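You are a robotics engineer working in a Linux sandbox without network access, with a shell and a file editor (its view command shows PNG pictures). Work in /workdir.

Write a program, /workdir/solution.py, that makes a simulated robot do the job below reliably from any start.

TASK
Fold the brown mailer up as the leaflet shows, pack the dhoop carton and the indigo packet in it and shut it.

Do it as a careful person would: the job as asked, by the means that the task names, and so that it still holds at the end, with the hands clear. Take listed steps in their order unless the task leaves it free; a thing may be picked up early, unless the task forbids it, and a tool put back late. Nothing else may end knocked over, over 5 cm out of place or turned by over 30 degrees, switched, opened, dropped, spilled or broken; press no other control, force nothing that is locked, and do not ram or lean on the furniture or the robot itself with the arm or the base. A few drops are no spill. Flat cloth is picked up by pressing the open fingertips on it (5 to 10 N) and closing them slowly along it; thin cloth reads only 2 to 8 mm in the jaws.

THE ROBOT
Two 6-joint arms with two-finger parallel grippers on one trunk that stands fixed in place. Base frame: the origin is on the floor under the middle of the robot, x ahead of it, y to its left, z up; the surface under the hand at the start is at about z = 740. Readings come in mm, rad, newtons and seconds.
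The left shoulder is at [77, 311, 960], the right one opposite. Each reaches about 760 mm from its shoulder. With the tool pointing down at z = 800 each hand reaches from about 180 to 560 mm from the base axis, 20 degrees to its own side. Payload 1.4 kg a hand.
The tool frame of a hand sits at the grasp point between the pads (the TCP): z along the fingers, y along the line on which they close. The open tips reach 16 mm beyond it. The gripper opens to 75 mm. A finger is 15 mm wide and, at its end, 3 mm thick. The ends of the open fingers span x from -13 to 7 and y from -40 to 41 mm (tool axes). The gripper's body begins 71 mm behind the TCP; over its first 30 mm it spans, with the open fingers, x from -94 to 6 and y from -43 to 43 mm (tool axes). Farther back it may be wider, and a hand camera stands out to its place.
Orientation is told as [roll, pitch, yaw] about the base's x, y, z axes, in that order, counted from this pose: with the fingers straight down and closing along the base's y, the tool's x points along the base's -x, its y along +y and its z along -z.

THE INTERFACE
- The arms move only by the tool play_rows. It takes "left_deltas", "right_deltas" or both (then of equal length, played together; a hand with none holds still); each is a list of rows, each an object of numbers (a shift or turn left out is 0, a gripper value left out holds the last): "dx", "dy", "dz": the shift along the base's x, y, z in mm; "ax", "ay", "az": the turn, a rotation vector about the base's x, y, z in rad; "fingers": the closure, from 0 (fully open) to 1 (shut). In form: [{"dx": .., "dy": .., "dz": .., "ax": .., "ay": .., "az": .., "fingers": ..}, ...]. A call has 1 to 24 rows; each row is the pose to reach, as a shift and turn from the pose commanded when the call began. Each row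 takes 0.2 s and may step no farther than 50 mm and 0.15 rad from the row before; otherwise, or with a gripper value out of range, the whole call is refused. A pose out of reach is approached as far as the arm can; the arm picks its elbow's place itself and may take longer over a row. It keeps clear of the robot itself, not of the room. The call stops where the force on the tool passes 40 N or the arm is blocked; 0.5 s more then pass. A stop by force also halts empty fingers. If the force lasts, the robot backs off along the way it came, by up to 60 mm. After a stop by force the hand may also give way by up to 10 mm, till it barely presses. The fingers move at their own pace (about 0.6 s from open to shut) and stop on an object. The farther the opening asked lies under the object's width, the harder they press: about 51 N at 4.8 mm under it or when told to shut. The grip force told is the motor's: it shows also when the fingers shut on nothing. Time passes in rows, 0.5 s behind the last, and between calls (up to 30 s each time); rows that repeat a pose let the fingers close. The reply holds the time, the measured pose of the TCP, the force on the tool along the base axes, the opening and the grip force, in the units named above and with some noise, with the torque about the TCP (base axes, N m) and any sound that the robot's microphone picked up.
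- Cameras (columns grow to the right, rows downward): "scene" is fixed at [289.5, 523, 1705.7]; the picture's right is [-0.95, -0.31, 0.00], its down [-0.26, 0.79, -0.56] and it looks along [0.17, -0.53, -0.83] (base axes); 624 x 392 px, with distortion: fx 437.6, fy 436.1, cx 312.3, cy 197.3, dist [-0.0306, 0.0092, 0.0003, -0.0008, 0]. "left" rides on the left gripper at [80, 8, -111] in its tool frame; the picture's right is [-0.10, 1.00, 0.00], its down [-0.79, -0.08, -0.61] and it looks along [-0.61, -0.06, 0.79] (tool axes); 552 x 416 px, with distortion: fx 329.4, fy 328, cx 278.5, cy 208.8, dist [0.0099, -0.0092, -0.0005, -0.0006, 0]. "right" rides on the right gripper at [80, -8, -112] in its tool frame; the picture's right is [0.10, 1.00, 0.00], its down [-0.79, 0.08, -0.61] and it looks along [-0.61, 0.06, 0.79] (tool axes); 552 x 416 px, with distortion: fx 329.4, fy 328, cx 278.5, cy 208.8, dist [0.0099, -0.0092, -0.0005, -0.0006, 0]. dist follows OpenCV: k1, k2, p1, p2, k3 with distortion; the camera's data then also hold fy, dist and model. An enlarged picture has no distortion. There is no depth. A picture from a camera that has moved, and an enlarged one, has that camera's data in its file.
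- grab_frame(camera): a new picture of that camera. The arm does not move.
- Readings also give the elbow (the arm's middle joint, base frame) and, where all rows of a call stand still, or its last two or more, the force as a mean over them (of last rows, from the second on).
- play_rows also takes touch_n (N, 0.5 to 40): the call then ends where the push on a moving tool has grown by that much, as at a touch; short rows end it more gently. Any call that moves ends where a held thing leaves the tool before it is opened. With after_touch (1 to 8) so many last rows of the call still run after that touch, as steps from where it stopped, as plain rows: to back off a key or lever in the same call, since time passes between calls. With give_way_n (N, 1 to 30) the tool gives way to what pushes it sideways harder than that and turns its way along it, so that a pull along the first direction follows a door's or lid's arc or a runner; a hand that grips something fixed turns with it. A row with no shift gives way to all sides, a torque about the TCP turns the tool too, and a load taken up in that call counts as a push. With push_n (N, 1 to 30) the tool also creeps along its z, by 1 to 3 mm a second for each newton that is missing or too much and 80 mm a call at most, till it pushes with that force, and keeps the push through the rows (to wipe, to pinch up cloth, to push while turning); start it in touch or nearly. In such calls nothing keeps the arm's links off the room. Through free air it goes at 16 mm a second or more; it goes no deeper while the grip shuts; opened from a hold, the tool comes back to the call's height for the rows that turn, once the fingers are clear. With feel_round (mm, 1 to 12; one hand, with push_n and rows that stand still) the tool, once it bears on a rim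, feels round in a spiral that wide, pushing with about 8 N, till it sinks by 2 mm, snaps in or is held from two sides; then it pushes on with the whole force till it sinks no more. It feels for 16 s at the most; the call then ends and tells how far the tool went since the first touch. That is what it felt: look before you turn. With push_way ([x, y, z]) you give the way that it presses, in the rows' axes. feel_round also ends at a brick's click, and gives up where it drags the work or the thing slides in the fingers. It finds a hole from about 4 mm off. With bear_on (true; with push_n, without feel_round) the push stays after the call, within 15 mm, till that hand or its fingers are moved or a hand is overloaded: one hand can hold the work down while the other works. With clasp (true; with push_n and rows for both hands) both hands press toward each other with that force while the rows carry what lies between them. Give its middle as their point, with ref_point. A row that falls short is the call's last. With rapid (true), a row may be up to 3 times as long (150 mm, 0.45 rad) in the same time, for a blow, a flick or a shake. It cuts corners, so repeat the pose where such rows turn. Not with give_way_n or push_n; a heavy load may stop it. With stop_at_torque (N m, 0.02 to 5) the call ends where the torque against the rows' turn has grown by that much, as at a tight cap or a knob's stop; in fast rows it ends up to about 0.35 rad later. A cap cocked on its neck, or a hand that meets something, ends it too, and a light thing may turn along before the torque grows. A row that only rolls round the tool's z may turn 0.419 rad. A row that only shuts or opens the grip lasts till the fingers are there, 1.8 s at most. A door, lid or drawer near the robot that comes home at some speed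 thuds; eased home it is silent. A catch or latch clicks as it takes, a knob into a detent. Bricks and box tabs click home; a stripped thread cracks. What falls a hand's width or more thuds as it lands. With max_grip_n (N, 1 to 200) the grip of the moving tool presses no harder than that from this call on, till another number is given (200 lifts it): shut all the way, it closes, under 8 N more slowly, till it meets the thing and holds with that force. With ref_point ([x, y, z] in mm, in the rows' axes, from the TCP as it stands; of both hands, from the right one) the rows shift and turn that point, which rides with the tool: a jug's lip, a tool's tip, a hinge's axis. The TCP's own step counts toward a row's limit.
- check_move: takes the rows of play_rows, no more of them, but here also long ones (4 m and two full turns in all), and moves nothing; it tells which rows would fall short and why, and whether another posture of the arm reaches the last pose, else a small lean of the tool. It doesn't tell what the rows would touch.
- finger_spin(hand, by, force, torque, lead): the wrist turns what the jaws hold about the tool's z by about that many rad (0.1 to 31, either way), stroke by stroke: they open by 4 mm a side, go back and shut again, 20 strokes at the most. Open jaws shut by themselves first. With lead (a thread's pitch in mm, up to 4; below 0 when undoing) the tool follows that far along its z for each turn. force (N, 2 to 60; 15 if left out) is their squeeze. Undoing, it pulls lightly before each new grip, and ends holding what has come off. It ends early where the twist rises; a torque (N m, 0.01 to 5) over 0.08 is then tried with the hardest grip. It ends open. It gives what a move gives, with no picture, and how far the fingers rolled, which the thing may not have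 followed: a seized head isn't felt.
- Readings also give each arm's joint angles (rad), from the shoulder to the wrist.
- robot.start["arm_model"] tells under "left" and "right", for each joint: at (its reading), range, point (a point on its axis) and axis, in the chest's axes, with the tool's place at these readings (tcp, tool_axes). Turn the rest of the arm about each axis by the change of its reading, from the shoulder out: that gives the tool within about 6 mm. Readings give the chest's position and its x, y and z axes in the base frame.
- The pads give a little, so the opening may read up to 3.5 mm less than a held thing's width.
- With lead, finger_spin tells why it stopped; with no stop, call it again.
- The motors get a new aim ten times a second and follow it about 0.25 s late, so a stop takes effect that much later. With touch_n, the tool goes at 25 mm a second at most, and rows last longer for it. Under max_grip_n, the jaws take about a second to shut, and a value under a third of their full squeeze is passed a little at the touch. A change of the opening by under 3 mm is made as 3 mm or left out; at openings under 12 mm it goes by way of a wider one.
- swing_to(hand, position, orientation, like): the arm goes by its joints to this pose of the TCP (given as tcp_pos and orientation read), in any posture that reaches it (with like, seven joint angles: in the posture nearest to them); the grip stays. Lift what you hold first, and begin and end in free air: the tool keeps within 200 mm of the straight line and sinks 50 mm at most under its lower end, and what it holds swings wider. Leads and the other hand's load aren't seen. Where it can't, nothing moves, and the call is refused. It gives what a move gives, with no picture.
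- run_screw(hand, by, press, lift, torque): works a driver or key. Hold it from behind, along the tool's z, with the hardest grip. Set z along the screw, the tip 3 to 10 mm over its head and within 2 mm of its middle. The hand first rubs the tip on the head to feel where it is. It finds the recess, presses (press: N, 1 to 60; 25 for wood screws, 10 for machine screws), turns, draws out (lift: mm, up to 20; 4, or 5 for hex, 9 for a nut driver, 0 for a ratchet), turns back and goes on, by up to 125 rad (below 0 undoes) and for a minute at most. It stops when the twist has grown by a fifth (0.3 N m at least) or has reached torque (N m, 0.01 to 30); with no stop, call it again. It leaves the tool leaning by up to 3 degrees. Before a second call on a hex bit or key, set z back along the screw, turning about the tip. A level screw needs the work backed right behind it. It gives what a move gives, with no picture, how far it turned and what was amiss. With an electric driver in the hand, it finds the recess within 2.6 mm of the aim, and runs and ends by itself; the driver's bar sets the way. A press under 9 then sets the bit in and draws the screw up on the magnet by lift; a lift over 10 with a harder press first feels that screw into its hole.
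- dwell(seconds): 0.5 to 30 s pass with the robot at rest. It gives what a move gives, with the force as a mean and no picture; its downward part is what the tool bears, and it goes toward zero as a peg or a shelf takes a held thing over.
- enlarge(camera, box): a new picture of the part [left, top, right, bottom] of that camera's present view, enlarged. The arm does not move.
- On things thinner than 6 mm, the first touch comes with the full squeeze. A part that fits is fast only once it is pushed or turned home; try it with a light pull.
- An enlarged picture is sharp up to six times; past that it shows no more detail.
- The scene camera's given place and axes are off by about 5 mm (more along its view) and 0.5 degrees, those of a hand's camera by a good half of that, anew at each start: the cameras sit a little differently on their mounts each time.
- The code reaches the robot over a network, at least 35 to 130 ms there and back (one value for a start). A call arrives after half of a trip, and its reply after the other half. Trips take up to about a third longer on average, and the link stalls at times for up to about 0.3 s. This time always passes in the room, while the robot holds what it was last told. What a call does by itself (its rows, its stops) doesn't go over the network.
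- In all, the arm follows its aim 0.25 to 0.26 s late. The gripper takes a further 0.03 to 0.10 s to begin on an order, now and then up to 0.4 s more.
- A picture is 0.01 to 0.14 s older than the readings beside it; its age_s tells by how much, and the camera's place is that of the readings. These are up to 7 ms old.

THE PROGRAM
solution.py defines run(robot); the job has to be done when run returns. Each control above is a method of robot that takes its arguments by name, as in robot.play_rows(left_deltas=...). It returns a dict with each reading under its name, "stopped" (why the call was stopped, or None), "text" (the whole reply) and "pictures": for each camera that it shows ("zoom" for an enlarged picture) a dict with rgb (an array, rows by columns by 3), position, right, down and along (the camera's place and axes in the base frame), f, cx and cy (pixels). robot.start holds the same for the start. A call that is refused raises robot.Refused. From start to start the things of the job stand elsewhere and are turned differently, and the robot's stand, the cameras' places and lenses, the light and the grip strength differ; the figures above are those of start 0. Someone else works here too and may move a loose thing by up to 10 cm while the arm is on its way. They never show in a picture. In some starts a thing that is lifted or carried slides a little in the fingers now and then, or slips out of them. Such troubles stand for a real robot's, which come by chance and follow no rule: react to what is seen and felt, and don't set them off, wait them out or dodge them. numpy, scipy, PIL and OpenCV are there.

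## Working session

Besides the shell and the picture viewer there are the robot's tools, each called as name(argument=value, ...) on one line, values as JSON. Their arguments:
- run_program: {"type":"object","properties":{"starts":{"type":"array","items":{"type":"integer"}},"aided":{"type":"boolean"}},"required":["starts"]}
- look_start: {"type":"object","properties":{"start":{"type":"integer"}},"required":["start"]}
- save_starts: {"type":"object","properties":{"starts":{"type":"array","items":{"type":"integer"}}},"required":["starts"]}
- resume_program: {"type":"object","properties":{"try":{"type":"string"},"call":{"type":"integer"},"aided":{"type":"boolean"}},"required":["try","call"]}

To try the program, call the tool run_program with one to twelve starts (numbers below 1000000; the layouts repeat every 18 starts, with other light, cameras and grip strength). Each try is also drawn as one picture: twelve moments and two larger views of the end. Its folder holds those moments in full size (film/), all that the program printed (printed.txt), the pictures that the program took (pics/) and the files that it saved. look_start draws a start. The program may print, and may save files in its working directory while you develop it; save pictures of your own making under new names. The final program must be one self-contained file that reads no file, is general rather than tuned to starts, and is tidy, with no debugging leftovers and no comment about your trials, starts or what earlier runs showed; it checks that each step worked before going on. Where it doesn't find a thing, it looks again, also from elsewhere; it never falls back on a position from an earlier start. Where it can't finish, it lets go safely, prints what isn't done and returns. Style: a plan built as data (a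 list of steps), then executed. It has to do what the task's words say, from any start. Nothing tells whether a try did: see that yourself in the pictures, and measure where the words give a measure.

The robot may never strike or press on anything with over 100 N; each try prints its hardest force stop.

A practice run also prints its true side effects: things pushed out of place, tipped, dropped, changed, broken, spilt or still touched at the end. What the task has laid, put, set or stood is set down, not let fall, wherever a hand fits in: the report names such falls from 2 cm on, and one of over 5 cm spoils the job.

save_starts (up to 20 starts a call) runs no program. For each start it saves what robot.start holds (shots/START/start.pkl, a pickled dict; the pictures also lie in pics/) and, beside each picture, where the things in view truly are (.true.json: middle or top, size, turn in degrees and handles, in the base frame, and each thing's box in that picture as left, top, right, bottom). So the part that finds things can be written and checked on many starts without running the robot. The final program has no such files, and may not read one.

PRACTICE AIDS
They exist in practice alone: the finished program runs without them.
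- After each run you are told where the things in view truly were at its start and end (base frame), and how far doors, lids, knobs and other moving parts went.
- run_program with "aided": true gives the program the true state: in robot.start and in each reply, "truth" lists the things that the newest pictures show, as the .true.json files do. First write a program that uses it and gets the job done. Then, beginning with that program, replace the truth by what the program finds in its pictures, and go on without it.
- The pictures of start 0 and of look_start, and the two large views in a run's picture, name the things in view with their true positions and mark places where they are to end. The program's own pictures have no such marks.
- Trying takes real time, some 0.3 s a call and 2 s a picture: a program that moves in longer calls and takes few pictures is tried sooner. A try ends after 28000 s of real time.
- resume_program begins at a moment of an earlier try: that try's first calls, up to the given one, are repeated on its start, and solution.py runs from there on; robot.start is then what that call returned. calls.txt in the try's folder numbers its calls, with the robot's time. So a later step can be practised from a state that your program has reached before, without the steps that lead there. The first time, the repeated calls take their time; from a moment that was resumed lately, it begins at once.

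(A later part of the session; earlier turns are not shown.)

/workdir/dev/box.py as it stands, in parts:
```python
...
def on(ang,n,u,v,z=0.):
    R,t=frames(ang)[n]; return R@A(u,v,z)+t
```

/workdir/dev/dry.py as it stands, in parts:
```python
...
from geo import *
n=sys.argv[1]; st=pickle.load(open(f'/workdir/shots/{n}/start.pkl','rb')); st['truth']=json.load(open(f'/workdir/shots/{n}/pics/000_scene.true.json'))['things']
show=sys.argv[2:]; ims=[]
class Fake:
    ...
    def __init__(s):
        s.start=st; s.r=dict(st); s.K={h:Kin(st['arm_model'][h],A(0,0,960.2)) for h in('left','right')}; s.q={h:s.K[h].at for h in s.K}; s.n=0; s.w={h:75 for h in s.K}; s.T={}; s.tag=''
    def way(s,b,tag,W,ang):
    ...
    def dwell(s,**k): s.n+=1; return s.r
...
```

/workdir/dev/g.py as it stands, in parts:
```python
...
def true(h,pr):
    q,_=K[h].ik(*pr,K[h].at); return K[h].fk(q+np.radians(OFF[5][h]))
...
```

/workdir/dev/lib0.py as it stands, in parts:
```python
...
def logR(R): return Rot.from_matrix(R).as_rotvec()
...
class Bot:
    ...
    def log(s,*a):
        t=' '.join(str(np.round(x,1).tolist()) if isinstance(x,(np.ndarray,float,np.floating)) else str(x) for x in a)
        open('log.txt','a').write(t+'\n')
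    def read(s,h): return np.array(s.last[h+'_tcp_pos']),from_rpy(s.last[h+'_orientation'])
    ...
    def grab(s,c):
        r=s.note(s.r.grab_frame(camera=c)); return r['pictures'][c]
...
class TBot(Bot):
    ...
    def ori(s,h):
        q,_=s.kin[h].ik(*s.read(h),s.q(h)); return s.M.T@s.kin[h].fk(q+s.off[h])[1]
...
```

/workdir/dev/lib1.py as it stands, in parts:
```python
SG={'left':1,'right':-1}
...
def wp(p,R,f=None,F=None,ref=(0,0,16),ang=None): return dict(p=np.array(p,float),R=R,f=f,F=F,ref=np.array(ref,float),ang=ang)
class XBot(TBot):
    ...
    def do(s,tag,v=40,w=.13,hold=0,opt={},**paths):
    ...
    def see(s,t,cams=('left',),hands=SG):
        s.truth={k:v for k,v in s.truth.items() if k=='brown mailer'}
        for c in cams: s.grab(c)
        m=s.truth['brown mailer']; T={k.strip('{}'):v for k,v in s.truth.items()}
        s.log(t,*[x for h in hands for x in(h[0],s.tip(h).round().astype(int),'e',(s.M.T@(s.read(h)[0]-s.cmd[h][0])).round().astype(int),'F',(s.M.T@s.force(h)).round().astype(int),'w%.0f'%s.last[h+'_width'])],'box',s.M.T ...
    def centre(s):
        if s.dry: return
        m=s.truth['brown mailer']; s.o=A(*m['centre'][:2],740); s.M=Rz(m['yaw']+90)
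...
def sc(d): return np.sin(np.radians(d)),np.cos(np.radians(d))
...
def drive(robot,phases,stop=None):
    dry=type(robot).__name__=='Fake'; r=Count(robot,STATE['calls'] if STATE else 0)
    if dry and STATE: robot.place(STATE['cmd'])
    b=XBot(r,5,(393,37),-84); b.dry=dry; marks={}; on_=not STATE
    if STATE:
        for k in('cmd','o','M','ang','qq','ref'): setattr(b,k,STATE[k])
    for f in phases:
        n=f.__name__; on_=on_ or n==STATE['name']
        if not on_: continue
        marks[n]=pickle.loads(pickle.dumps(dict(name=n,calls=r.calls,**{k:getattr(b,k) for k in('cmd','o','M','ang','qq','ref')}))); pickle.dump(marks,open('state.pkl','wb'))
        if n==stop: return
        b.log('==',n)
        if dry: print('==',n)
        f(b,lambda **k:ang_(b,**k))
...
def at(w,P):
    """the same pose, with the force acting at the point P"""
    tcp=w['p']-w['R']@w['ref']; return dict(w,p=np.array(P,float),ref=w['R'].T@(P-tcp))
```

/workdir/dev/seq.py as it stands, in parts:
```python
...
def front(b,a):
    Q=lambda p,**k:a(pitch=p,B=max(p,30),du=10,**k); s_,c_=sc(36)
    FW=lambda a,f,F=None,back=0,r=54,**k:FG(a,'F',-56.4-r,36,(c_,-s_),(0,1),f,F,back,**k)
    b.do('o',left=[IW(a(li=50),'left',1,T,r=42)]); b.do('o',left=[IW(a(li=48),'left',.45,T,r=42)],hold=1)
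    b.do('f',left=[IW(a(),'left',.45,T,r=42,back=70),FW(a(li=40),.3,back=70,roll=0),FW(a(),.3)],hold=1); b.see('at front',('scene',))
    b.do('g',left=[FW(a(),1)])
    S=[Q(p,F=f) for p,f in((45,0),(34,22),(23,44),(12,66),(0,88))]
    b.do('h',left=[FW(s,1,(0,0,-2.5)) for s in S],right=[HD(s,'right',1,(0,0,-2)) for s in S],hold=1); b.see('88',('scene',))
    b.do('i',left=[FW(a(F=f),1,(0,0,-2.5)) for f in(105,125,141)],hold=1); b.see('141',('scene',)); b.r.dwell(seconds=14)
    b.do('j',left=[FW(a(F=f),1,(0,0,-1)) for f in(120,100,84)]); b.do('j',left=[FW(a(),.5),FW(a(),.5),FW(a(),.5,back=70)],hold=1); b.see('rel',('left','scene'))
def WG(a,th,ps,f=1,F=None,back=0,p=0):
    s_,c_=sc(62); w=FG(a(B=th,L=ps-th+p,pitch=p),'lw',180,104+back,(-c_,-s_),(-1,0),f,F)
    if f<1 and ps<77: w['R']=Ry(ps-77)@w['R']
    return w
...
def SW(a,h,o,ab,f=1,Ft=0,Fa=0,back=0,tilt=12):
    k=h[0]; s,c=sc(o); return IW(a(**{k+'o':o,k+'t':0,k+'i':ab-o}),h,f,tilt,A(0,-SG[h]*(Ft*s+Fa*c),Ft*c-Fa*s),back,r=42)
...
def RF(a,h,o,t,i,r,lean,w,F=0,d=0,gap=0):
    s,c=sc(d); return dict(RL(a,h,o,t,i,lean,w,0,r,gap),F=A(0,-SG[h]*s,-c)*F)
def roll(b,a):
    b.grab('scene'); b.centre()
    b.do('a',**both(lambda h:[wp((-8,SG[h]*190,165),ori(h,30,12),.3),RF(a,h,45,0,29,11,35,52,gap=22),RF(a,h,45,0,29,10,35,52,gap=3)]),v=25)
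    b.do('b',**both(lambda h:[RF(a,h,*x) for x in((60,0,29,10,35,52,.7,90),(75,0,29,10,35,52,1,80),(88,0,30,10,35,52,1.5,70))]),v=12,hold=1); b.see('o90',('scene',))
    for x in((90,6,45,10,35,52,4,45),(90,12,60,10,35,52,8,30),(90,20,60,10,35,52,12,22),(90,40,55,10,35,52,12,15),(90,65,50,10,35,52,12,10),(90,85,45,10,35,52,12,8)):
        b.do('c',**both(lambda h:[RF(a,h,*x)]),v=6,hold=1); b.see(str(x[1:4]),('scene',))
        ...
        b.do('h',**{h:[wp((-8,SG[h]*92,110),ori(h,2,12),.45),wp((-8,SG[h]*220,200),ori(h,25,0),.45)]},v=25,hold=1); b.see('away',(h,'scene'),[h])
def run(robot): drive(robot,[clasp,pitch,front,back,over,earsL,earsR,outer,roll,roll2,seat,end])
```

```bash
cd /workdir; ./lg | grep -v "^stopped" | sed 's/ [lr][fb]e=[0-9-]*//g'
```

```text
/workdir/runs/039_start5
== roll
o90 l [-12, 92, 82] e [-2, 3, -2] F [-1, 2, 0] w53 r [-11, -92, 80] e [-2, -3, -3] F [1, -2, 0] w53 box [-2.1, -1.9, 1.0] -87.0 0 lw=-1 lo=88 lt=1 li=30 ro=90 rt=2 ri=26
(6, 45, 10) l [-11, 86, 80] e [2, 3, 4] F [0, 3, 2] w53 r [-12, -87, 79] e [2, -5, 3] F [1, -2, 2] w52 box [-2.0, -0.9, 1.0] -87.0 0 lw=-1 lo=91 lt=7 li=39 ro=92 rt=6 ri=32
(12, 60, 10) l [-11, 83, 78] e [9, -3, 16] F [1, 3, 6] w53 r [-11, -84, 77] e [10, 1, 16] F [-1, -5, 8] w53 box [-2.0, -0.9, 1.0] -87.0 0 lw=-1 lo=92 lt=10 li=46 ro=93 rt=12 ri=41
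(20, 60, 10) l [-12, 82, 75] e [16, -13, 29] F [-1, 3, 11] w53 r [-12, -83, 76] e [18, 9, 29] F [-2, -3, 12] w53 box [-2.0, -0.9, 1.0] -87.0 0 lw=-1 lo=92 lt=14 li=55 ro=94 rt=15 ri=44
(40, 55, 10) l [-11, 80, 70] e [18, -19, 31] F [-1, 2, 10] w53 r [-11, -83, 75] e [19, 14, 36] F [-1, -5, 13] w53 box [-2.0, -0.9, 1.0] -87.0 0 lw=-1 lo=92 lt=43 li=59 ro=94 rt=18 ri=45
(65, 50, 10) l [-11, 77, 64] e [20, -25, 34] F [1, -2, 9] w53 r [-11, -80, 68] e [20, 20, 37] F [-1, -1, 12] w53 box [-2.0, -0.9, 1.0] -87.0 0 F=82 lw=-1 lo=91 lt=65 li=59 ro=92 rt=66 ri=48
(85, 45, 10) l [-10, 76, 61] e [20, -28, 36] F [0, -1, 9] w53 r [-11, -78, 67] e [21, 24, 42] F [-1, -2, 15] w53 box [-2.0, -0.9, 1.0] -87.0 0 F=82 lw=-1 lo=90 lt=65 li=66 ro=92 rt=66 ri=47
== roll2
r30 l [-10, 59, 71] e [1, 0, 6] F [-1, 1, 1] w50 r [-12, -57, 71] e [0, 1, 6] F [0, -1, 2] w50 box [-2.0, -0.9, 1.0] -87.0 0 F=82 B=78 lo=89 lt=52 li=47 ro=90 rt=56 ri=42
(65, 55, 34) l [-9, 58, 55] e [3, -5, 8] F [-1, 1, 2] w40 r [-9, -57, 56] e [3, 5, 9] F [0, -1, 3] w40 box [-2.0, -0.9, 1.0] -87.0 0 F=82 B=78 lo=89 lt=64 li=59 ro=89 rt=66 ri=57
(75, 65, 38) l [-7, 62, 46] e [5, -4, 12] F [-1, 1, 4] w32 r [-8, -63, 44] e [4, 4, 10] F [-1, -1, 3] w31 box [-2.0, -0.9, 1.0] -87.0 0 F=82 B=79 lo=89 lt=63 li=78 ro=88 rt=62 ri=84
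(82, 75, 42) l [-5, 69, 40] e [7, -4, 15] F [3, 1, 6] w23 r [-7, -70, 38] e [5, 3, 14] F [-2, -3, 7] w23 box [-1.1, -2.0, 1.0] -87.0 0 F=82 B=79 lo=89 lt=59 li=98 ro=89 rt=59 ri=99
== seat
STOP stopped in row 3 (left hand): the held thing left the tool; the commanded pose is now the measured one
STOP stopped in row 4 (left hand): the held thing left the tool; the commanded pose is now the measured one
165 l [-4, 77, 32] e [8, -7, 13] F [-2, 1, 5] w16 box [-1.0, -1.0, 2.0] -88.0 0 F=82 B=80 lo=90 lt=56 li=113 ro=89 rt=58 ri=100
shut l [-4, 88, 29] e [7, -4, 14] F [-1, 1, 8] w8 box [-1.1, -2.0, 2.0] -88.0 0 F=82 B=81 lo=90 lt=58 li=121 ro=89 rt=59 ri=100
[]
open l [-5, 87, 23] e [3, -3, 3] F [-1, 0, 2] w41 box [-1.0, -1.0, 2.0] -88.0 0 F=82 B=81 lo=89 lt=53 li=107 ro=89 rt=59 ri=100
away l [-8, 219, 198] e [0, -1, -2] F [-1, -1, 2] w41 box [-2.0, -0.9, 1.0] -87.0 0 F=82 B=81 L=-40 lt=36 li=68 ro=89 rt=59 ri=100
165 r [-7, -77, 26] e [5, 5, 7] F [-1, 0, 2] w15 box [-3.1, -1.9, 1.0] -86.0 0 F=82 B=81 L=-40 lt=35 li=68 ro=90 rt=60 ri=112
shut r [-6, -88, 24] e [5, 4, 8] F [-2, -1, 3] w8 box [-0.0, -1.0, 3.0] -88.0 1 F=82 B=81 L=-40 lt=35 li=68 ro=90 rt=61 ri=119
[]
open r [-6, -87, 24] e [2, 3, 4] F [-1, 0, 0] w41 box [-0.3, -10.0, 1.0] -87.0 0 F=82 B=81 L=-40 lt=35 ro=88 rt=52 ri=99
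away r [-7, -220, 201] e [0, 0, 1] F [5, -1, 1] w41 box [-68.7, -47.6, 44.0] -78.0 49 F=80 lw=-1 lo=50 lt=35 li=68 ro=53 rt=36 ri=67
== end
182 294.5 s grab_frame
```

```bash
cd /workdir
python3 - <<'E'
import json
for n in range(18):
    T=json.load(open(f'shots/{n}/pics/000_scene.true.json'))['things']
    print(n,[(t['name'][:6],t['centre'][:2],t['yaw']) for t in T if t['name'] in('brown mailer','dhoop carton','indigo packet')])
E
grep -h -E "^(jam|105|70|141|rel|88) " runs/032*/log.txt runs/033*/log.txt | cut -c1-220; head -c 300 dev/arm.py
```

```text
0 [('brown ', [413.0, -31.0], -110.0), ('dhoop ', [397.0, 266.0], -153.0), ('indigo', [637.0, -256.0], -96.0)]
1 [('brown ', [332.0, 98.0], -103.0), ('dhoop ', [603.0, 239.0], 90.0), ('indigo', [561.0, -287.0], -27.0)]
2 [('brown ', [345.0, 46.0], -83.0), ('dhoop ', [416.0, 356.0], -131.0), ('indigo', [522.0, -187.0], -137.0)]
3 [('brown ', [452.0, 93.0], -66.0), ('dhoop ', [499.0, 363.0], -39.0), ('indigo', [536.0, -344.0], -102.0)]
4 [('brown ', [353.0, 71.0], -109.0), ('dhoop ', [475.0, 373.0], -53.0), ('indigo', [353.0, -294.0], -130.0)]
5 [('brown ', [393.0, 37.0], -84.0), ('dhoop ', [391.0, 367.0], 173.0), ('indigo', [427.0, -303.0], -109.0)]
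6 [('brown ', [378.0, -69.0], -117.0), ('dhoop ', [303.0, 172.0], 167.0), ('indigo', [615.0, -457.0], -168.0)]
7 [('brown ', [373.0, -28.0], -92.0), ('dhoop ', [501.0, 294.0], 176.0), ('indigo', [449.0, -332.0], 78.0)]
8 [('brown ', [393.0, 162.0], -66.0), ('dhoop ', [454.0, 437.0], -128.0), ('indigo', [619.0, -247.0], -129.0)]
9 [('brown ', [350.0, 30.0], -109.0), ('dhoop ', [233.0, 365.0], 153.0), ('indigo', [222.0, -254.0], 40.0)]
10 [('brown ', [333.0, -95.0], -120.0), ('dhoop ', [526.0, 168.0], -130.0), ('indigo', [453.0, -432.0], 76.0)]
11 [('brown ', [275.0, -99.0], -75.0), ('dhoop ', [391.0, 204.0], -109.0), ('indigo', [533.0, -332.0], 0.0)]
12 [('brown ', [395.0, 157.0], -59.0), ('dhoop ', [453.0, 440.0], -148.0), ('indigo', [617.0, -163.0], -72.0)]
13 [('brown ', [398.0, 63.0], -79.0), ('dhoop ', [610.0, 297.0], -57.0), ('indigo', [539.0, -246.0], -125.0)]
14 [('brown ', [315.0, 0.0], -69.0), ('dhoop ', [534.0, 259.0], -6.0), ('indigo', [491.0, -297.0], -77.0)]
15 [('brown ', [327.0, 25.0], -65.0), ('dhoop ', [307.0, 367.0], 95.0), ('indigo', [535.0, -221.0], -108.0)]
16 [('brown ', [361.0, -9.0], -59.0), ('dhoop ', [348.0, 294.0], -9.0), ('indigo', [407.0, -253.0], -74.0)]
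17 [('brown ', [380.0, 66.0], -121.0), ('dhoop ', [471.0, 373.0], -153.0), ('indigo', [461.0, -221.0], 45.0)]
88 l [-53, 42, 50] e [1, -1, 1] F [0, 1, 0] w2 r [8, -182, 47] e [5, 5, 11] F [1, -2, 5] w2 box [7.0, 0.0, 7.0] -90.0 3 F=87 B=30 lfe=-1 lbe=1 lt=1 li=34 rbe=1 rw=1 ro=2 rt=3 ri=63
141 l [-8, 43, 33] e [-5, 3, 8] F [-4, 3, 3] w2 r [14, -183, 47] e [11, 4, 10] F [0, -1, 5] w2 box [23.0, -2.0, 5.0] -93.0 2 F=139 B=29 lfe=-5 lbe=1 lo=-2 lt=1 li=34 rbe=1 rw=1 ro=2 rt=4 ri=62
rel l [-57, 78, 111] e [1, 1, -1] F [4, -3, -1] w37 r [12, -182, 46] e [9, 5, 10] F [1, -1, 7] w2 box [13.0, 0.0, 2.0] -90.0 0 F=83 lfe=-1 lbe=1 li=33 rfe=-1 rbe=1 rw=1 rt=4 ri=62
rel l [117, 165, 123] e [1, -1, 1] F [-3, -1, 0] w75 r [23, -236, 69] e [-2, 1, -2] F [0, 0, 0] w41 box [16.0, 6.0, 1.0] -91.0 0 li=33 rfe=-1 rt=1 ri=35
jam l [44, 71, 45] e [37, -19, 54] F [-3, 1, 11] w2 r [22, -237, 69] e [-3, 0, -2] F [1, 0, -1] w41 box [40.0, 6.0, 2.0] -91.0 0 F=82 B=138 L=-5 lfe=-1 lbe=-3 lw=1 li=33 rt=1 ri=35
105 l [43, 72, 42] e [47, -37, 63] F [-3, -2, 15] w2 r [22, -237, 69] e [-2, 0, -2] F [0, 1, -1] w41 box [41.0, 5.0, 1.0] -90.0 0 F=82 B=141 L=-35 lfe=-1 lbe=-9 lo=1 li=33 rt=1 ri=35
70 l [45, 72, 40] e [2, -36, 60] F [-4, 1, 15] w2 r [22, -237, 69] e [-2, 0, -2] F [0, 1, 0] w41 box [41.0, 5.0, 1.0] -90.0 0 B=144 L=-73 lfe=-1 lbe=-16 lw=-1 lo=1 li=33 rt=1 ri=35
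rel l [117, 166, 124] e [1, 0, 2] F [-3, -1, 0] w75 r [22, -236, 70] e [-2, 1, -1] F [0, 0, -2] w41 box [47.0, 3.0, 1.0] -88.0 0 L=-36 lfe=-1 lbe=-8 li=33 rfe=-1 rbe=-8 rt=1 ri=35
ARM={5: b'\x80\x04\x95\x8c\x06\x00\x00\x00\x00\x00\x00}\x94(\x8c\x04left\x94}\x94(\x8c\x02at\x94]\x94(G?\xd3\x8f\x1d>\xd5\'\xe5G?\xd1<6\x114\x04\xeaG\x00\x00\x00\x00\x00\x00\x00\x00G?\xf8\xc2\xe3>\xff\x19PG?\xf5\x1b\xcf\xd4\xbf\t\x96G?\xf9\x00^_0\xe7\xffG?\xd3\x91\xe6F\xf1V\x19e\x8c\x05range\x94]\x9
```

```bash
cd /workdir; python3 - <<'E'
import pickle
A={n:pickle.dumps(pickle.load(open(f'shots/{n}/start.pkl','rb'))['arm_model']) for n in(5,7)}
open('dev/arm.py','w').write('ARM=%r\n'%A)
s=open('dev/lib1.py').read()
s=s.replace("b=XBot(r,5,(393,37),-84)","b=XBot(r,START,*{5:((393,37),-84),7:((373,-28),-92)}[START])")
open('dev/lib1.py','w').write(s)
s=open('mk').read().replace('echo "$S";','echo "$S; START=${START:-5}";').replace('dry.py 5','dry.py ${START:-5}')
open('mk','w').write(s)
s=open('dev/seq.py').read()
s=s.replace("""b.see('141',('scene',)); b.r.dwell(seconds=14)
    b.do('j',left=[FW(a(F=f),1,(0,0,-1)) for f in(120,100,84)])""","""b.see('141',('scene',))
    for f,z in((143,8),(145,15),(148,22),(151,29)):
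        b.do('i',left=[at(FW(a(F=f),1,(0,0,-z)),on(a(F=f),'front wall',-118,30))],hold=1,v=15); b.see('z%d'%z,('scene',))
    b.r.dwell(seconds=14)
    b.do('j',left=[FW(a(F=f),1,(0,0,-1)) for f in(140,120,100,88)],v=25)""")
s=s.replace("def run(robot): drive(robot,[clasp,pitch,front,back,over,earsL,earsR,outer,roll,roll2,seat,end])","def run(robot): drive(robot,[clasp,pitch,front,back,over,earsL,earsR,outer,roll,roll2,seat,end],'back')")
open('dev/seq.py','w').write(s)
E
START=7 ./mk seq | grep -v "^  "
```

```text
IK left 23.1 [5.0, 30.0, 35.4] [25.9, 78.4, 48.9, 88.0, 34.0, -65.5]
IK left 69.8 [6.7, 30.0, 32.7] [25.6, 85.1, 37.1, 88.0, 33.3, -67.5]
== clasp
== pitch
call 17 u7 arms 335 ik 0 body 49 lim 3 (3, 3) rj4
== front
calls 45
```

```bash
cd /workdir; sed -i 's/s_,c_=sc(36)/s_,c_=sc(50)/' dev/seq.py; START=7 ./mk seq
```

```text
== clasp
== pitch
call 17 u7 arms 335 ik 0 body 49 lim 3 (3, 3) rj4
== front
call 25 f2 arms 290 ik 0 body 49 lim 1 (0, 0) lj3
  i2 l cam/left inner wall -1
  i0 l cam/left inner wall -1
  i0 l cam/left inner wall -1
  i0 l cam/left inner wall -0
  i0 l cam/left inner wall -1
  j0 l cam/left inner wall -1
calls 45
```

```bash
cd /workdir; sed -i 's/s_,c_=sc(50)/s_,c_=sc(43)/' dev/seq.py; START=7 ./mk seq
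```

```text
IK left 5.9 [6.7, 30.0, 32.7] [23.9, 77.8, 54.0, 88.0, 28.1, -65.4]
== clasp
== pitch
call 17 u7 arms 335 ik 0 body 49 lim 3 (3, 3) rj4
== front
  i2 l cam/left inner wall 4
  i0 l cam/left inner wall 2
  i0 l cam/left inner wall -0
  i0 l cam/left inner wall -0
  i0 l cam/left inner wall -0
calls 45
```

```bash
cd /workdir; python3 - <<'E'
s=open('dev/seq.py').read()
s=s.replace("s_,c_=sc(43)","s_,c_=sc(36)")
s=s.replace("""    for f,z in((143,8),(145,15),(148,22),(151,29)):
        b.do('i',left=[at(FW(a(F=f),1,(0,0,-z)),on(a(F=f),'front wall',-118,30))],hold=1,v=15); b.see('z%d'%z,('scene',))
""","""    b.do('i',left=[FW(a(F=138),.8,(0,0,-2.5),lift=6),FW(a(F=138),.8,(0,0,-2.5),lift=6,r=66)],hold=1,v=8)
    for f,z in((143,8),(145,15),(148,22),(151,29)):
        b.do('i',left=[dict(FW(a(F=138),.8,(0,0,-z),lift=6,r=66,ref=(0,0,0)),p=on(a(F=f),'front wall',-56.4-53,27),ref=A(0,7.5*np.sign(FW(a(F=138),1)['R'][2,1]),16))],hold=1,v=15); b.see('z%d'%z,('scene',))
""").replace("b.do('j',left=[FW(a(F=f),1,(0,0,-1)) for f in(140,120,100,88)],v=25)","b.do('j',left=[FW(a(F=f),.8,(0,0,-1),r=66,lift=6) for f in(138,120,100,80)],v=25)")
open('dev/seq.py','w').write(s)
E
START=7 ./mk seq
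```

```text
== clasp
== pitch
call 17 u7 arms 335 ik 0 body 49 lim 3 (3, 3) rj4
== front
  i0 l fing-/front wall -0
  i0 l fing-/front wall 4
  i0 l fing-/front wall 3
calls 46
```

run_program(starts=[7], aided=true)

```text
start 7: the program ran to its end; ended at 75 s after 46 calls; force stops 0; side effects: order box right inner is still touched; picture: runs/040_start7/film.png
truly, at the start (base frame, mm): brown mailer middle [373.0, -28.0, 741.0], turned -92.0 degrees; dhoop carton middle [501.0, 294.0, 749.0], turned 176.0 degrees; brown mailer inside top [377.0, -28.0, 743.0], turned -92.0 degrees; indigo packet middle [449.0, -332.0, 751.0], turned 78.0 degrees; brown mailer left front ear middle [289.0, 90.0, 741.0], turned to -0.0 degrees (shut 90.0, open 0.0); brown mailer left wall top middle [378.0, 134.0, 741.0], turned to 0.0 degrees (shut 90.0, open 0.0); brown mailer left outer wall middle [377.0, 98.0, 741.0], turned to -0.0 degrees (shut 90.0, open 0.0); brown mailer left inner wall middle [379.0, 169.0, 741.0], turned to 0.0 degrees (shut 90.0, open 0.0); brown mailer front wall middle [284.0, -25.0, 741.0], turned to 0.0 degrees (shut 90.0, open 0.0); brown mailer left back ear middle [464.0, 84.0, 741.0], turned to 0.0 degrees (shut 90.0, open 0.0); brown mailer back wall middle [462.0, -31.0, 741.0], turned to -0.0 degrees (shut 90.0, open 0.0); brown mailer left lid wing middle [553.0, 72.0, 741.0], turned to 0.0 degrees (shut 90.0, open 0.0); brown mailer right front ear middle [281.0, -140.0, 741.0], turned to -0.0 degrees (shut 90.0, open 0.0); brown mailer right outer wall middle [369.0, -154.0, 741.0], turned to -0.0 degrees (shut 90.0, open 0.0); brown mailer lid middle [549.0, -34.0, 741.0], turned to -0.0 degrees (shut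 90.0, open 0.0); brown mailer right back ear middle [457.0, -146.0, 741.0], turned to 0.0 degrees (shut 90.0, open 0.0)
truly, at the end (base frame, mm): brown mailer middle [360.0, 1.0, 742.0], turned -92.0 degrees; dhoop carton middle [501.0, 294.0, 749.0], turned 176.0 degrees; brown mailer inside top [364.0, 1.0, 743.0], turned -92.0 degrees; indigo packet middle [449.0, -332.0, 751.0], turned 78.0 degrees; brown mailer right inner wall middle [355.0, -177.0, 772.0], turned to 61.8 degrees (shut 90.0, open 0.0); brown mailer right wall top middle [355.0, -161.0, 742.0], turned to 5.4 degrees (shut 90.0, open 0.0); brown mailer right outer wall middle [356.0, -125.0, 742.0], turned to -0.0 degrees (shut 90.0, open 0.0); brown mailer left front ear middle [298.0, 118.0, 771.0], turned to -8.6 degrees (shut 90.0, open 0.0); brown mailer right front ear middle [290.0, -112.0, 771.0], turned to -8.6 degrees (shut 90.0, open 0.0); brown mailer right back ear middle [440.0, -117.0, 757.0], turned to 1.4 degrees (shut 90.0, open 0.0); brown mailer front wall middle [297.0, 3.0, 773.0], turned to 78.5 degrees (shut 90.0, open 0.0); brown mailer left outer wall middle [364.0, 127.0, 742.0], turned to 0.0 degrees (shut 90.0, open 0.0); brown mailer left wall top middle [366.0, 163.0, 742.0], turned to 1.2 degrees (shut 90.0, open 0.0); brown mailer left inner wall middle [366.0, 192.0, 760.0], turned to 34.5 degrees (shut 90.0, open 0.0); brown mailer right lid wing middle [519.0, -110.0, 799.0], turned to 1.4 degrees (shut 90.0, open 0.0); brown mailer left back ear middle [448.0, 113.0, 757.0], turned to 0.5 degrees (shut 90.0, open 0.0)
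truly, parts that move: brown mailer left front ear turns from 90 (shut) to 0 (open) degrees: -0 at the start, -20.7 to -0 on the way, -8.6 at the end; brown mailer left wall top turns from 90 (shut) to 0 (open) degrees: 0 at the start, 0 to 6.9 on the way, 1.2 at the end; brown mailer left outer wall turns from 90 (shut) to 0 (open) degrees: -0 at the start, -5.4 to 2.7 on the way, 0 at the end; brown mailer left inner wall turns from 90 (shut) to 0 (open) degrees: 0 at the start, 0 to 73.2 on the way, 34.5 at the end; brown mailer front wall turns from 90 (shut) to 0 (open) degrees: 0 at the start, -1.5 to 143.9 on the way, 78.5 at the end; brown mailer left back ear turns from 90 (shut) to 0 (open) degrees: 0 at the start, 0 to 0.5 on the way, 0.5 at the end; brown mailer back wall turns from 90 (shut) to 0 (open) degrees: -0 at the start, -0.1 to 63.4 on the way, 28.1 at the end; brown mailer left lid wing turns from 90 (shut) to 0 (open) degrees: 0 at the start, 0 to 0 on the way, 0 at the end
```

```bash
cd /workdir; ./lg | grep -v "^stopped" | cut -c1-230
```

```text
/workdir/runs/040_start7
== clasp
clasped l [-3, 222, -3] e [0, 41, -10] F [0, 10, 3] w75 r [-1, -223, -1] e [1, -39, -8] F [2, -9, 3] w75 box [0.0, 0.0, 2.0] -92.0 0 
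up l [-4, 174, 60] e [2, 11, 6] F [2, 4, 5] w75 r [-5, -181, 59] e [1, -17, 3] F [1, -5, 8] w75 box [-3.0, -0.1, 2.0] -92.0 0 lt=6 li=73 rt=4 ri=69
off l [-2, 256, 117] e [-2, -1, -3] F [0, 0, -2] w75 r [-1, -257, 118] e [-1, 0, -2] F [-2, 0, -2] w75 box [-3.0, -0.1, 2.0] -92.0 0 li=35 ri=35
held l [1, 182, 42] e [4, -2, 6] F [0, 2, 4] w2 r [2, -181, 43] e [5, 3, 7] F [-1, -1, 3] w2 box [0.0, 0.0, 2.0] -92.0 0 lt=4 li=63 rt=3 ri=63
{'left': array([  1., 181.,  40.]), 'right': array([   1., -181.,   40.])}
moved l [6, 178, 43] e [5, -3, 2] F [1, 0, 1] w2 r [7, -185, 44] e [6, -4, 4] F [1, -3, 5] w2 box [5.0, -5.0, 2.0] -90.0 1 lt=4 li=62 rt=4 ri=64
== pitch
up l [-35, 183, 66] e [-2, 0, 12] F [-6, 3, 4] w2 r [-30, -180, 72] e [3, 3, 17] F [0, -2, 4] w2 box [-65.0, 3.0, 56.0] -90.0 66 lo=-5 lt=7 li=67 ro=-6 rt=4 ri=67
45 l [49, 183, 72] e [-7, 2, 7] F [-5, 0, 1] w2 r [50, -182, 74] e [-6, 0, 10] F [-4, 0, 1] w2 box [16.0, 0.0, 43.0] -91.0 46 lo=3 lt=7 li=58 rt=7 ri=60
== front
at front l [-54, 37, 119] e [-2, 1, 0] F [0, 0, 0] w52 r [51, -182, 73] e [-5, 0, 9] F [-2, 0, 2] w2 box [10.0, -1.0, 42.0] -88.0 45 F=-2 B=45 lfe=-1 lo=1 lt=2 li=35 rt=6 ri=60
88 l [-53, 41, 50] e [0, -2, 2] F [-4, 3, 0] w2 r [9, -179, 44] e [3, 5, 8] F [0, -1, 4] w2 box [6.0, 3.0, 7.0] -90.0 3 F=87 B=30 lfe=-1 lt=2 li=35 rbe=1 rw=1 ro=2 rt=3 ri=64
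141 l [-9, 43, 34] e [-7, 4, 8] F [-4, 2, 3] w2 r [14, -180, 44] e [7, 4, 8] F [1, -1, 3] w2 box [19.0, 2.0, 6.0] -92.0 2 F=139 B=30 lfe=-5 lo=-1 lt=2 li=35 rfe=-5 rbe=1 ro=2 rt=4 ri=63
z8 l [-9, 32, 26] e [-14, -6, 25] F [-4, 1, 5] w16 r [16, -181, 44] e [10, 3, 8] F [1, 0, 3] w2 box [22.0, 0.0, 1.0] -92.0 0 F=137 B=29 lfe=-3 lt=1 li=34 rfe=-2 rbe=1 rt=6 ri=62
z15 l [-12, 35, 19] e [-28, -14, 48] F [-4, 0, 11] w16 r [16, -181, 44] e [10, 3, 8] F [2, 0, 3] w2 box [22.0, 0.0, 1.0] -92.0 0 F=139 B=29 lfe=-5 lt=1 li=34 rfe=-5 rbe=1 rt=6 ri=62
z22 l [-14, 37, 14] e [-42, -22, 72] F [1, -4, 16] w17 r [16, -181, 44] e [10, 3, 7] F [1, 0, 3] w2 box [22.0, 0.0, 1.0] -92.0 0 F=140 B=29 lfe=-8 lt=1 li=34 rfe=-8 rbe=1 rt=6 ri=62
z29 l [-14, 37, 11] e [-55, -32, 97] F [-4, -3, 24] w17 r [16, -181, 44] e [10, 3, 7] F [0, 0, 2] w2 box [22.0, 0.0, 1.0] -92.0 0 F=142 B=28 lfe=-15 lt=1 li=34 rfe=-15 rbe=1 rt=6 ri=62
rel l [-65, 77, 111] e [1, 0, 0] F [2, -2, 0] w38 r [16, -180, 44] e [9, 4, 8] F [1, -2, 4] w2 box [20.0, 1.0, 2.0] -92.0 0 F=78 lfe=-9 lt=1 li=34 rfe=-9 rbe=1 rw=1 rt=5 ri=62
46 75.4 s grab_frame
```

```bash
cd /workdir
python3 - <<'E'
s=open('dev/seq.py').read()
# restore plain front fold
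a=s.index("    b.do('i',left=[FW(a(F=138),.8"); e=s.index("b.do('j',left=[FW(a(),.5)")
s=s[:a]+"    b.r.dwell(seconds=14)\n    b.do('j',left=[FW(a(F=f),1,(0,0,-1)) for f in(120,100,84)]); "+s[e:]
a=s.index("def roll(b,a)")
s=s[:a]+'''OTH={'left':'right','right':'left'}
def EP(a,h,z,w,Fz=0,dv=0,**k): return wp((0,SG[h]*(91+dv),z),ori(h,35,0,0,90),1-w/75,(0,0,-Fz),(-18,0,3),a(**k))
def press(b,a,h,z=66):
    b.do('p',**{h:[EP(a,h,130,75,dv=50),EP(a,h,z+12,75)]},v=30)
    b.do('p',**{h:[EP(a,h,z,75,2),EP(a,h,z-1,75,5)]},v=8,hold=1); b.see('touch',('scene',),[h])
    if z<68: b.do('q',**{h:[EP(a,h,65,66,7),EP(a,h,64,57,8),EP(a,h,63,48,10,F=90,B=90)]},v=3,hold=2); b.see('pressed',('scene',),[h])
    else: b.do('q',**{h:[EP(a,h,68,75,10)]},v=8,hold=1)
def rise(b,a,h):
    b.do('r',**{h:[SW(a,h,*x,tilt=5) for x in((4,65,1,0,2),(10,78,1,0,4),(25,88,1,1,4),(45,95,1,1,3),(68,100,1,1.5,2),(90,105,1,1.7,2))]},hold=1,v=15); b.see('outer',('scene',),[h])
    b.do('s',**{h:[SW(a,h,70,92,1,.7,tilt=5),SW(a,h,50,80,tilt=5)]}); b.do('s',**{h:[SW(a,h,50,80,.3,tilt=5)]},hold=1)
    b.do('s',**{h:[SW(a,h,50,80,.3,back=55,tilt=5)]},hold=1); b.see('rel',('scene',),[h])
def roll(b,a,h):
    b.do('a',**{h:[wp((-8,SG[h]*190,165),ori(h,30,12),.3),RF(a,h,45,0,29,11,35,52,gap=22),RF(a,h,45,0,29,10,35,52,gap=3)]},v=25)
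    b.do('b',**{h:[RF(a,h,*x) for x in((60,0,29,10,35,52,.7,90),(75,0,29,10,35,52,1,80),(88,0,30,10,35,52,1.5,70))]},v=12,hold=1); b.see('o90',('scene',),[h])
    for x in((90,12,60,10,35,52,8,35),(90,20,60,10,35,52,12,30),(90,40,55,10,35,52,13,25),(90,65,50,10,35,52,12,18),(90,85,45,10,35,52,12,12)):
        b.do('c',**{h:[RF(a,h,*x)]},v=6,hold=1); b.see(str(x[1:4]),('scene',),[h])
    b.do('c',**{h:[RF(a,h,*x) for x in((90,60,40,10,35,52,3,35),(90,55,35,20,35,52,2,40),(90,55,40,30,35,50,2,30))]},v=6,hold=1); b.see('r30',('scene',),[h])
    for x in((90,65,55,34,28,40,2,0),(90,80,60,38,20,32,2,0),(90,88,70,42,12,24,2,0),(90,90,83,44,5,17,2,0)):
        b.do('c',**{h:[RF(a,h,*x)]},v=6,hold=1); b.see(str(x[1:4]),('scene',),[h])
    P=lambda Fz,z=20,lean=0,f=1:wp((-8,SG[h]*90,z),ori(h,lean,12),f,(0,0,-Fz))
    b.do('e',**{h:[P(2)]},v=6,hold=4,opt=dict(max_grip_n=30)); b.see('shut',(h,'scene'),[h]); b.log([l for l in b.last['text'].split('\\n') if 'click' in l],list(b.last))
    b.do('g',**{h:[P(0,f=.45)]},v=6,hold=3); b.see('open',(h,'scene'),[h])
    b.do('h',**{h:[wp((-8,SG[h]*92,110),ori(h,2,12),.45),wp((-8,SG[h]*200,170),ori(h,25,0),.45)]},v=25,hold=1); b.see('away',(h,'scene'),[h])
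def pressR(b,a): press(b,a,'right')
def riseL(b,a): b.grab('scene'); b.centre(); rise(b,a,'left')
def rollL(b,a): b.grab('scene'); b.centre(); roll(b,a,'left')
def run(robot): drive(robot,[clasp,pitch,front,back,over,earsL,earsR,pressR,riseL,rollL,end])
'''
open('dev/seq.py','w').write(s)
import pickle
m=pickle.load(open('runs/034_start5/state.pkl','rb')); m['pressR']=m['outer']; pickle.dump(m,open('runs/034_start5/state.pkl','wb'))
E
./mk seq runs/034:pressR q2 e0 | grep -v "left inner wall"
```

```text
== pressR
== riseL
== rollL
== end
calls 45resume runs/034_start5 118
```

View /tmp/a.png

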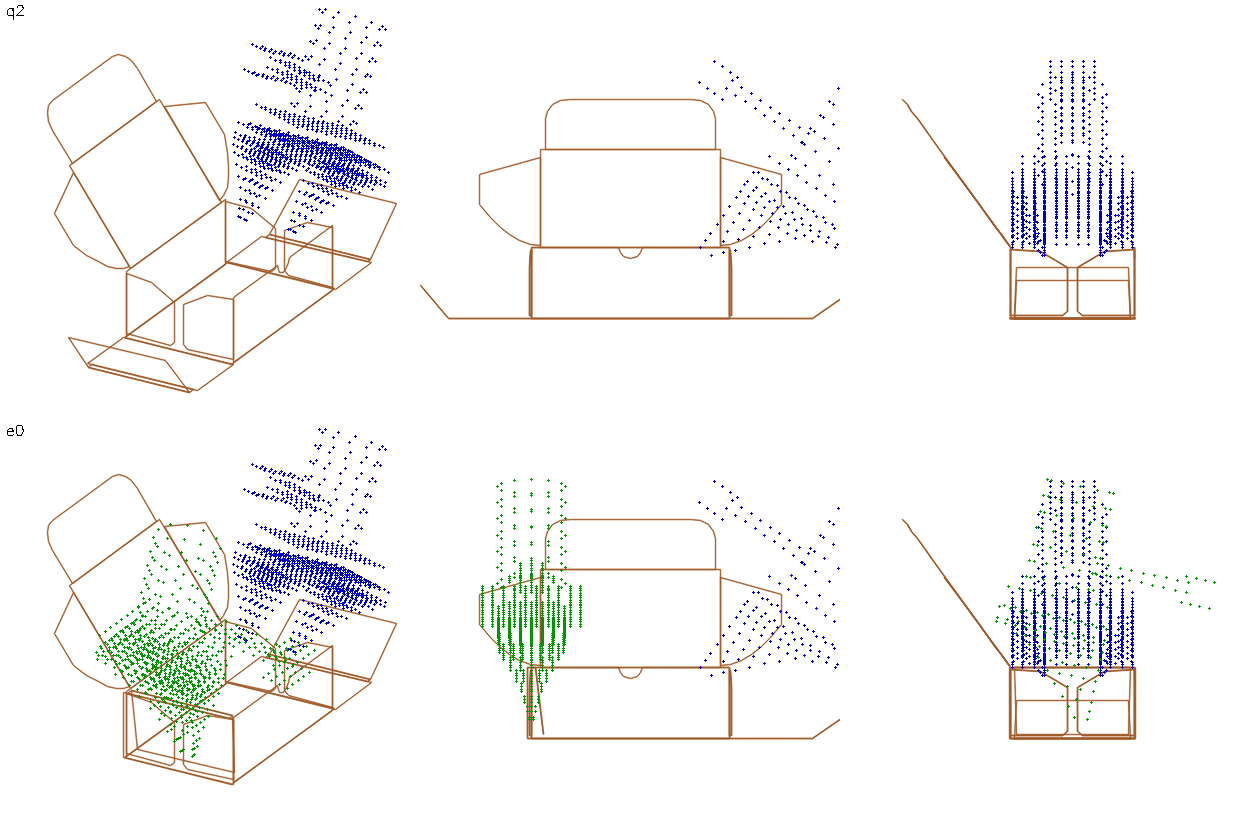

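resume_program(try="runs/034_start5", call=118, aided=true)

```text
start 5: the program ran to its end; ended at 276 s after 45 calls; force stops 0; side effects: order box right front ear is still touched; picture: runs/041_start5/film.png
truly, at the start (base frame, mm): brown mailer middle [393.0, 37.0, 741.0], turned -84.0 degrees; dhoop carton middle [391.0, 367.0, 749.0], turned 173.0 degrees; brown mailer inside top [397.0, 37.0, 743.0], turned -84.0 degrees; indigo packet middle [427.0, -303.0, 751.0], turned -109.0 degrees; brown mailer left wall top middle [376.0, 198.0, 741.0], turned to 0.0 degrees (shut 90.0, open 0.0); brown mailer left inner wall middle [373.0, 233.0, 741.0], turned to 0.0 degrees (shut 90.0, open 0.0); brown mailer left outer wall middle [380.0, 162.0, 741.0], turned to -0.0 degrees (shut 90.0, open 0.0); brown mailer left front ear middle [294.0, 142.0, 741.0], turned to -0.0 degrees (shut 90.0, open 0.0); brown mailer right front ear middle [317.0, -86.0, 741.0], turned to -0.0 degrees (shut 90.0, open 0.0); brown mailer left back ear middle [468.0, 160.0, 741.0], turned to 0.0 degrees (shut 90.0, open 0.0); brown mailer front wall middle [304.0, 28.0, 741.0], turned to 0.0 degrees (shut 90.0, open 0.0); brown mailer right outer wall middle [406.0, -88.0, 741.0], turned to -0.0 degrees (shut 90.0, open 0.0); brown mailer right wall top middle [409.0, -124.0, 741.0], turned to 0.0 degrees (shut 90.0, open 0.0); brown mailer right inner wall middle [413.0, -159.0, 741.0], turned to 0.0 degrees (shut 90.0, open 0.0); brown mailer back wall middle [481.0, 46.0, 741.0], turned to -0.0 degrees (shut 90.0, open 0.0); brown mailer left lid wing middle [558.0, 161.0, 741.0], turned to 0.0 degrees (shut 90.0, open 0.0)
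truly, at the end (base frame, mm): brown mailer middle [391.0, -23.0, 741.0], turned -89.0 degrees; dhoop carton middle [391.0, 367.0, 749.0], turned 173.0 degrees; brown mailer inside top [395.0, -23.0, 743.0], turned -89.0 degrees; indigo packet middle [427.0, -303.0, 751.0], turned -109.0 degrees; brown mailer right front ear middle [360.0, -102.0, 772.0], turned to 116.0 degrees (shut 90.0, open 0.0); brown mailer right back ear middle [430.0, -113.0, 777.0], turned to 86.7 degrees (shut 90.0, open 0.0); brown mailer front wall middle [336.0, -24.0, 774.0], turned to 92.4 degrees (shut 90.0, open 0.0); brown mailer back wall middle [453.0, -22.0, 774.0], turned to 79.6 degrees (shut 90.0, open 0.0); brown mailer right outer wall middle [393.0, -149.0, 742.0], turned to 0.0 degrees (shut 90.0, open 0.0); brown mailer right lid wing middle [504.0, -127.0, 840.0], turned to -0.4 degrees (shut 90.0, open 0.0); brown mailer right wall top middle [394.0, -185.0, 742.0], turned to 1.0 degrees (shut 90.0, open 0.0); brown mailer lid middle [502.0, -21.0, 840.0], turned to -41.0 degrees (shut 90.0, open 0.0); brown mailer left inner wall middle [388.0, 134.0, 816.0], turned to 40.3 degrees (shut 90.0, open 0.0); brown mailer right inner wall middle [394.0, -214.0, 760.0], turned to 34.9 degrees (shut 90.0, open 0.0); brown mailer left front ear middle [359.0, 67.0, 772.0], turned to 88.4 degrees (shut 90.0, open 0.0); brown mailer left back ear middle [426.0, 69.0, 777.0], turned to 86.3 degrees (shut 90.0, open 0.0)
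truly, parts that move: brown mailer left wall top turns from 90 (shut) to 0 (open) degrees: 0 at the start, -0.2 to 10.7 on the way, 9.3 at the end; brown mailer left inner wall turns from 90 (shut) to 0 (open) degrees: 0 at the start, 0 to 74.2 on the way, 40.3 at the end; brown mailer left outer wall turns from 90 (shut) to 0 (open) degrees: -0 at the start, -2.4 to 81.6 on the way, 44.8 at the end; brown mailer left front ear turns from 90 (shut) to 0 (open) degrees: -0 at the start, -1 to 145.2 on the way, 88.4 at the end; brown mailer right front ear turns from 90 (shut) to 0 (open) degrees: -0 at the start, -1.2 to 144.5 on the way, 116 at the end; brown mailer left back ear turns from 90 (shut) to 0 (open) degrees: 0 at the start, -8.4 to 144.9 on the way, 86.3 at the end; brown mailer front wall turns from 90 (shut) to 0 (open) degrees: 0 at the start, 0 to 92.4 on the way, 92.4 at the end; brown mailer right outer wall turns from 90 (shut) to 0 (open) degrees: -0 at the start, -1.5 to 0.6 on the way, 0 at the end
```

```bash
cd /workdir; ./lg | grep -v "^stopped" | cut -c1-330
```

```text
/workdir/runs/041_start5
== pressR
touch r [0, -93, 66] e [9, 8, 21] F [-1, -1, 5] w75 box [-2.0, -0.9, 2.0] -88.0 0 F=83 B=76 lfe=86 lbe=86 lt=2 li=47 rfe=86 rbe=90 rt=1
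pressed r [0, -96, 61] e [19, 15, 35] F [-2, -1, 10] w47 box [-2.0, -0.9, 1.0] -88.0 0 F=88 B=82 lfe=86 lbe=86 lt=2 li=47 rfe=85 rbe=86 rt=1
== riseL
outer l [-2, 87, 117] e [-3, 16, 8] F [-2, 3, 2] w2 box [0.9, -2.0, 1.0] -88.0 0 F=88 B=82 lfe=89 lbe=88 lw=-1 lo=82 li=24 rfe=87 rbe=88 rt=1
rel l [-6, 156, 147] e [-1, 0, -5] F [4, -2, -1] w53 box [0.9, -2.0, 1.0] -88.0 0 F=88 B=82 lw=-1 lo=38 lt=1 li=34 rfe=86 rbe=87 rt=1 ri=35
== rollL
o90 l [-11, 93, 81] e [-1, 5, -2] F [-1, 3, 2] w53 box [0.0, 0.0, 1.0] -88.0 0 F=88 B=82 lfe=87 lbe=86 lo=50 li=34 rfe=86 rbe=87 rt=1
(12, 60, 10) l [-16, 88, 67] e [4, 5, 5] F [0, 3, 4] w53 box [0.0, 0.0, 1.0] -88.0 0 F=88 B=82 lfe=87 lbe=86 lo=49 li=34 rfe=86 rbe=87 rt=1
(20, 60, 10) l [-16, 93, 58] e [11, 6, 8] F [0, 4, 6] w53 box [0.0, 0.0, 1.0] -88.0 0 F=88 B=82 lfe=86 lbe=86 lo=41 lt=3 li=43 rfe=86 rbe=87 rt=1
(40, 55, 10) l [-16, 93, 57] e [13, 3, 17] F [1, 5, 9] w53 box [0.0, 0.0, 1.0] -88.0 0 F=88 B=82 lfe=86 lbe=86 lo=40 lt=3 li=43 rfe=86 rbe=87 rt=1
(65, 50, 10) l [-16, 93, 56] e [13, -2, 24] F [-1, 7, 14] w53 box [0.0, 0.0, 1.0] -88.0 0 F=88 B=82 lfe=86 lbe=86 lo=40 lt=3 li=44 rfe=86 rbe=87 rt=1
(85, 45, 10) l [-14, 95, 54] e [15, -6, 29] F [-1, 6, 17] w53 box [0.0, 0.0, 1.0] -88.0 0 F=90 B=82 lfe=85 lbe=86 lo=38 lt=3 li=45 rfe=86 rbe=87 rt=1
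r30 l [-6, 71, 66] e [4, 12, 2] F [-2, 6, 4] w50 box [2.5, -15.1, 1.0] -90.0 0 F=91 B=84 lfe=88 lbe=86 lo=49 lt=2 li=37 rfe=108 rbe=107 rt=1
(65, 55, 34) l [-3, 77, 54] e [8, 14, 8] F [-1, 8, 7] w40 box [2.4, -17.1, 1.0] -91.0 0 F=92 B=85 lfe=88 lbe=86 lo=48 lt=3 li=46 rfe=109 rbe=109 rt=1
(80, 60, 38) l [-4, 82, 40] e [8, 14, 8] F [-5, 6, 8] w34 box [2.3, -21.1, 1.0] -90.0 0 F=92 B=85 lfe=88 lbe=86 lo=46 lt=6 li=55 rfe=111 rbe=108 rt=1
(88, 70, 42) l [-6, 90, 30] e [6, 15, 7] F [0, 5, 5] w34 box [1.2, -23.1, 1.0] -89.0 0 F=92 B=80 lfe=88 lbe=86 lo=40 lt=10 li=65 rfe=115 rbe=87 rt=1
(90, 83, 44) l [-7, 97, 25] e [5, 13, 7] F [0, 4, 4] w34 box [1.2, -24.1, 1.0] -89.0 0 F=92 B=80 lfe=88 lbe=86 lo=39 lt=10 li=72 rfe=115 rbe=87 rt=1
shut l [-8, 106, 26] e [3, 13, 10] F [-2, 5, 6] w34 box [1.2, -24.1, 1.0] -89.0 0 F=92 B=80 lfe=88 lbe=86 lo=41 lt=11 li=74 rfe=116 rbe=87 rt=1
[] ['stopped', 'text', 'clock', 'left_tcp_pos', 'left_orientation', 'left_ft_force', 'left_mean force', 'left_wrist_torque', 'left_width', 'left_grip_force', 'left_joint angles', 'left_elbow', 'right_tcp_pos', 'right_orientation', 'right_ft_force', 'right_mean force', 'right_wrist_torque', 'right_width', 'right_grip_force', 'rig
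open l [-10, 102, 23] e [-2, 12, 3] F [1, 2, 2] w42 box [1.2, -24.1, 1.0] -89.0 0 F=92 B=80 lfe=88 lbe=86 lo=45 lt=9 li=73 rfe=116 rbe=87 rt=1
away l [-8, 202, 171] e [0, 2, 1] F [-1, 0, 0] w42 box [1.2, -24.1, 1.0] -89.0 0 F=92 B=80 L=-41 lfe=88 lbe=86 li=40 rfe=116 rbe=87 rt=1 ri=35
== end
163 275.5 s grab_frame
```

```bash
cd /workdir; grep "^\[\]" runs/041_start5/log.txt | cut -c300-; python3 - <<'E'
s=open('dev/seq.py').read()
s=s.replace("""b.see('touch',('scene',),[h])
    if z<68: b.do('q',**{h:[EP(a,h,65,66,7),EP(a,h,64,57,8),EP(a,h,63,48,10,F=90,B=90)]},v=3,hold=2); b.see('pressed',('scene',),[h])
""","""b.see('touch',(h,'scene'),[h])
    if z<68:
        for x in((65,66,7),(64,57,8),(63,48,10),(61,36,10),(58,24,10)): b.do('q',**{h:[EP(a,h,*x)]},v=3,hold=2); b.see('pressed',(h,'scene'),[h]); b.log(np.degrees(logR(b.ori(h)@ori(h,35,0,0,90).T)))
""").replace("EP(a,h,z+12,75)]},v=30)","EP(a,h,z+12,75)]},v=30,hold=1); b.see('above',(h,'scene'),[h])").replace("pressR,riseL,rollL,end])","pressR,riseL,rollL,end],'riseL')")
open('dev/seq.py','w').write(s)
E
./mk seq runs/034:pressR
```

```text
idth', 'right_grip_force', 'right_joint angles', 'right_elbow', "left joints allow a turn about the tool's z of", 'chest position', 'chest axes', 'truth', 'pictures']
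== pressR
calls 21resume runs/034_start5 118
```

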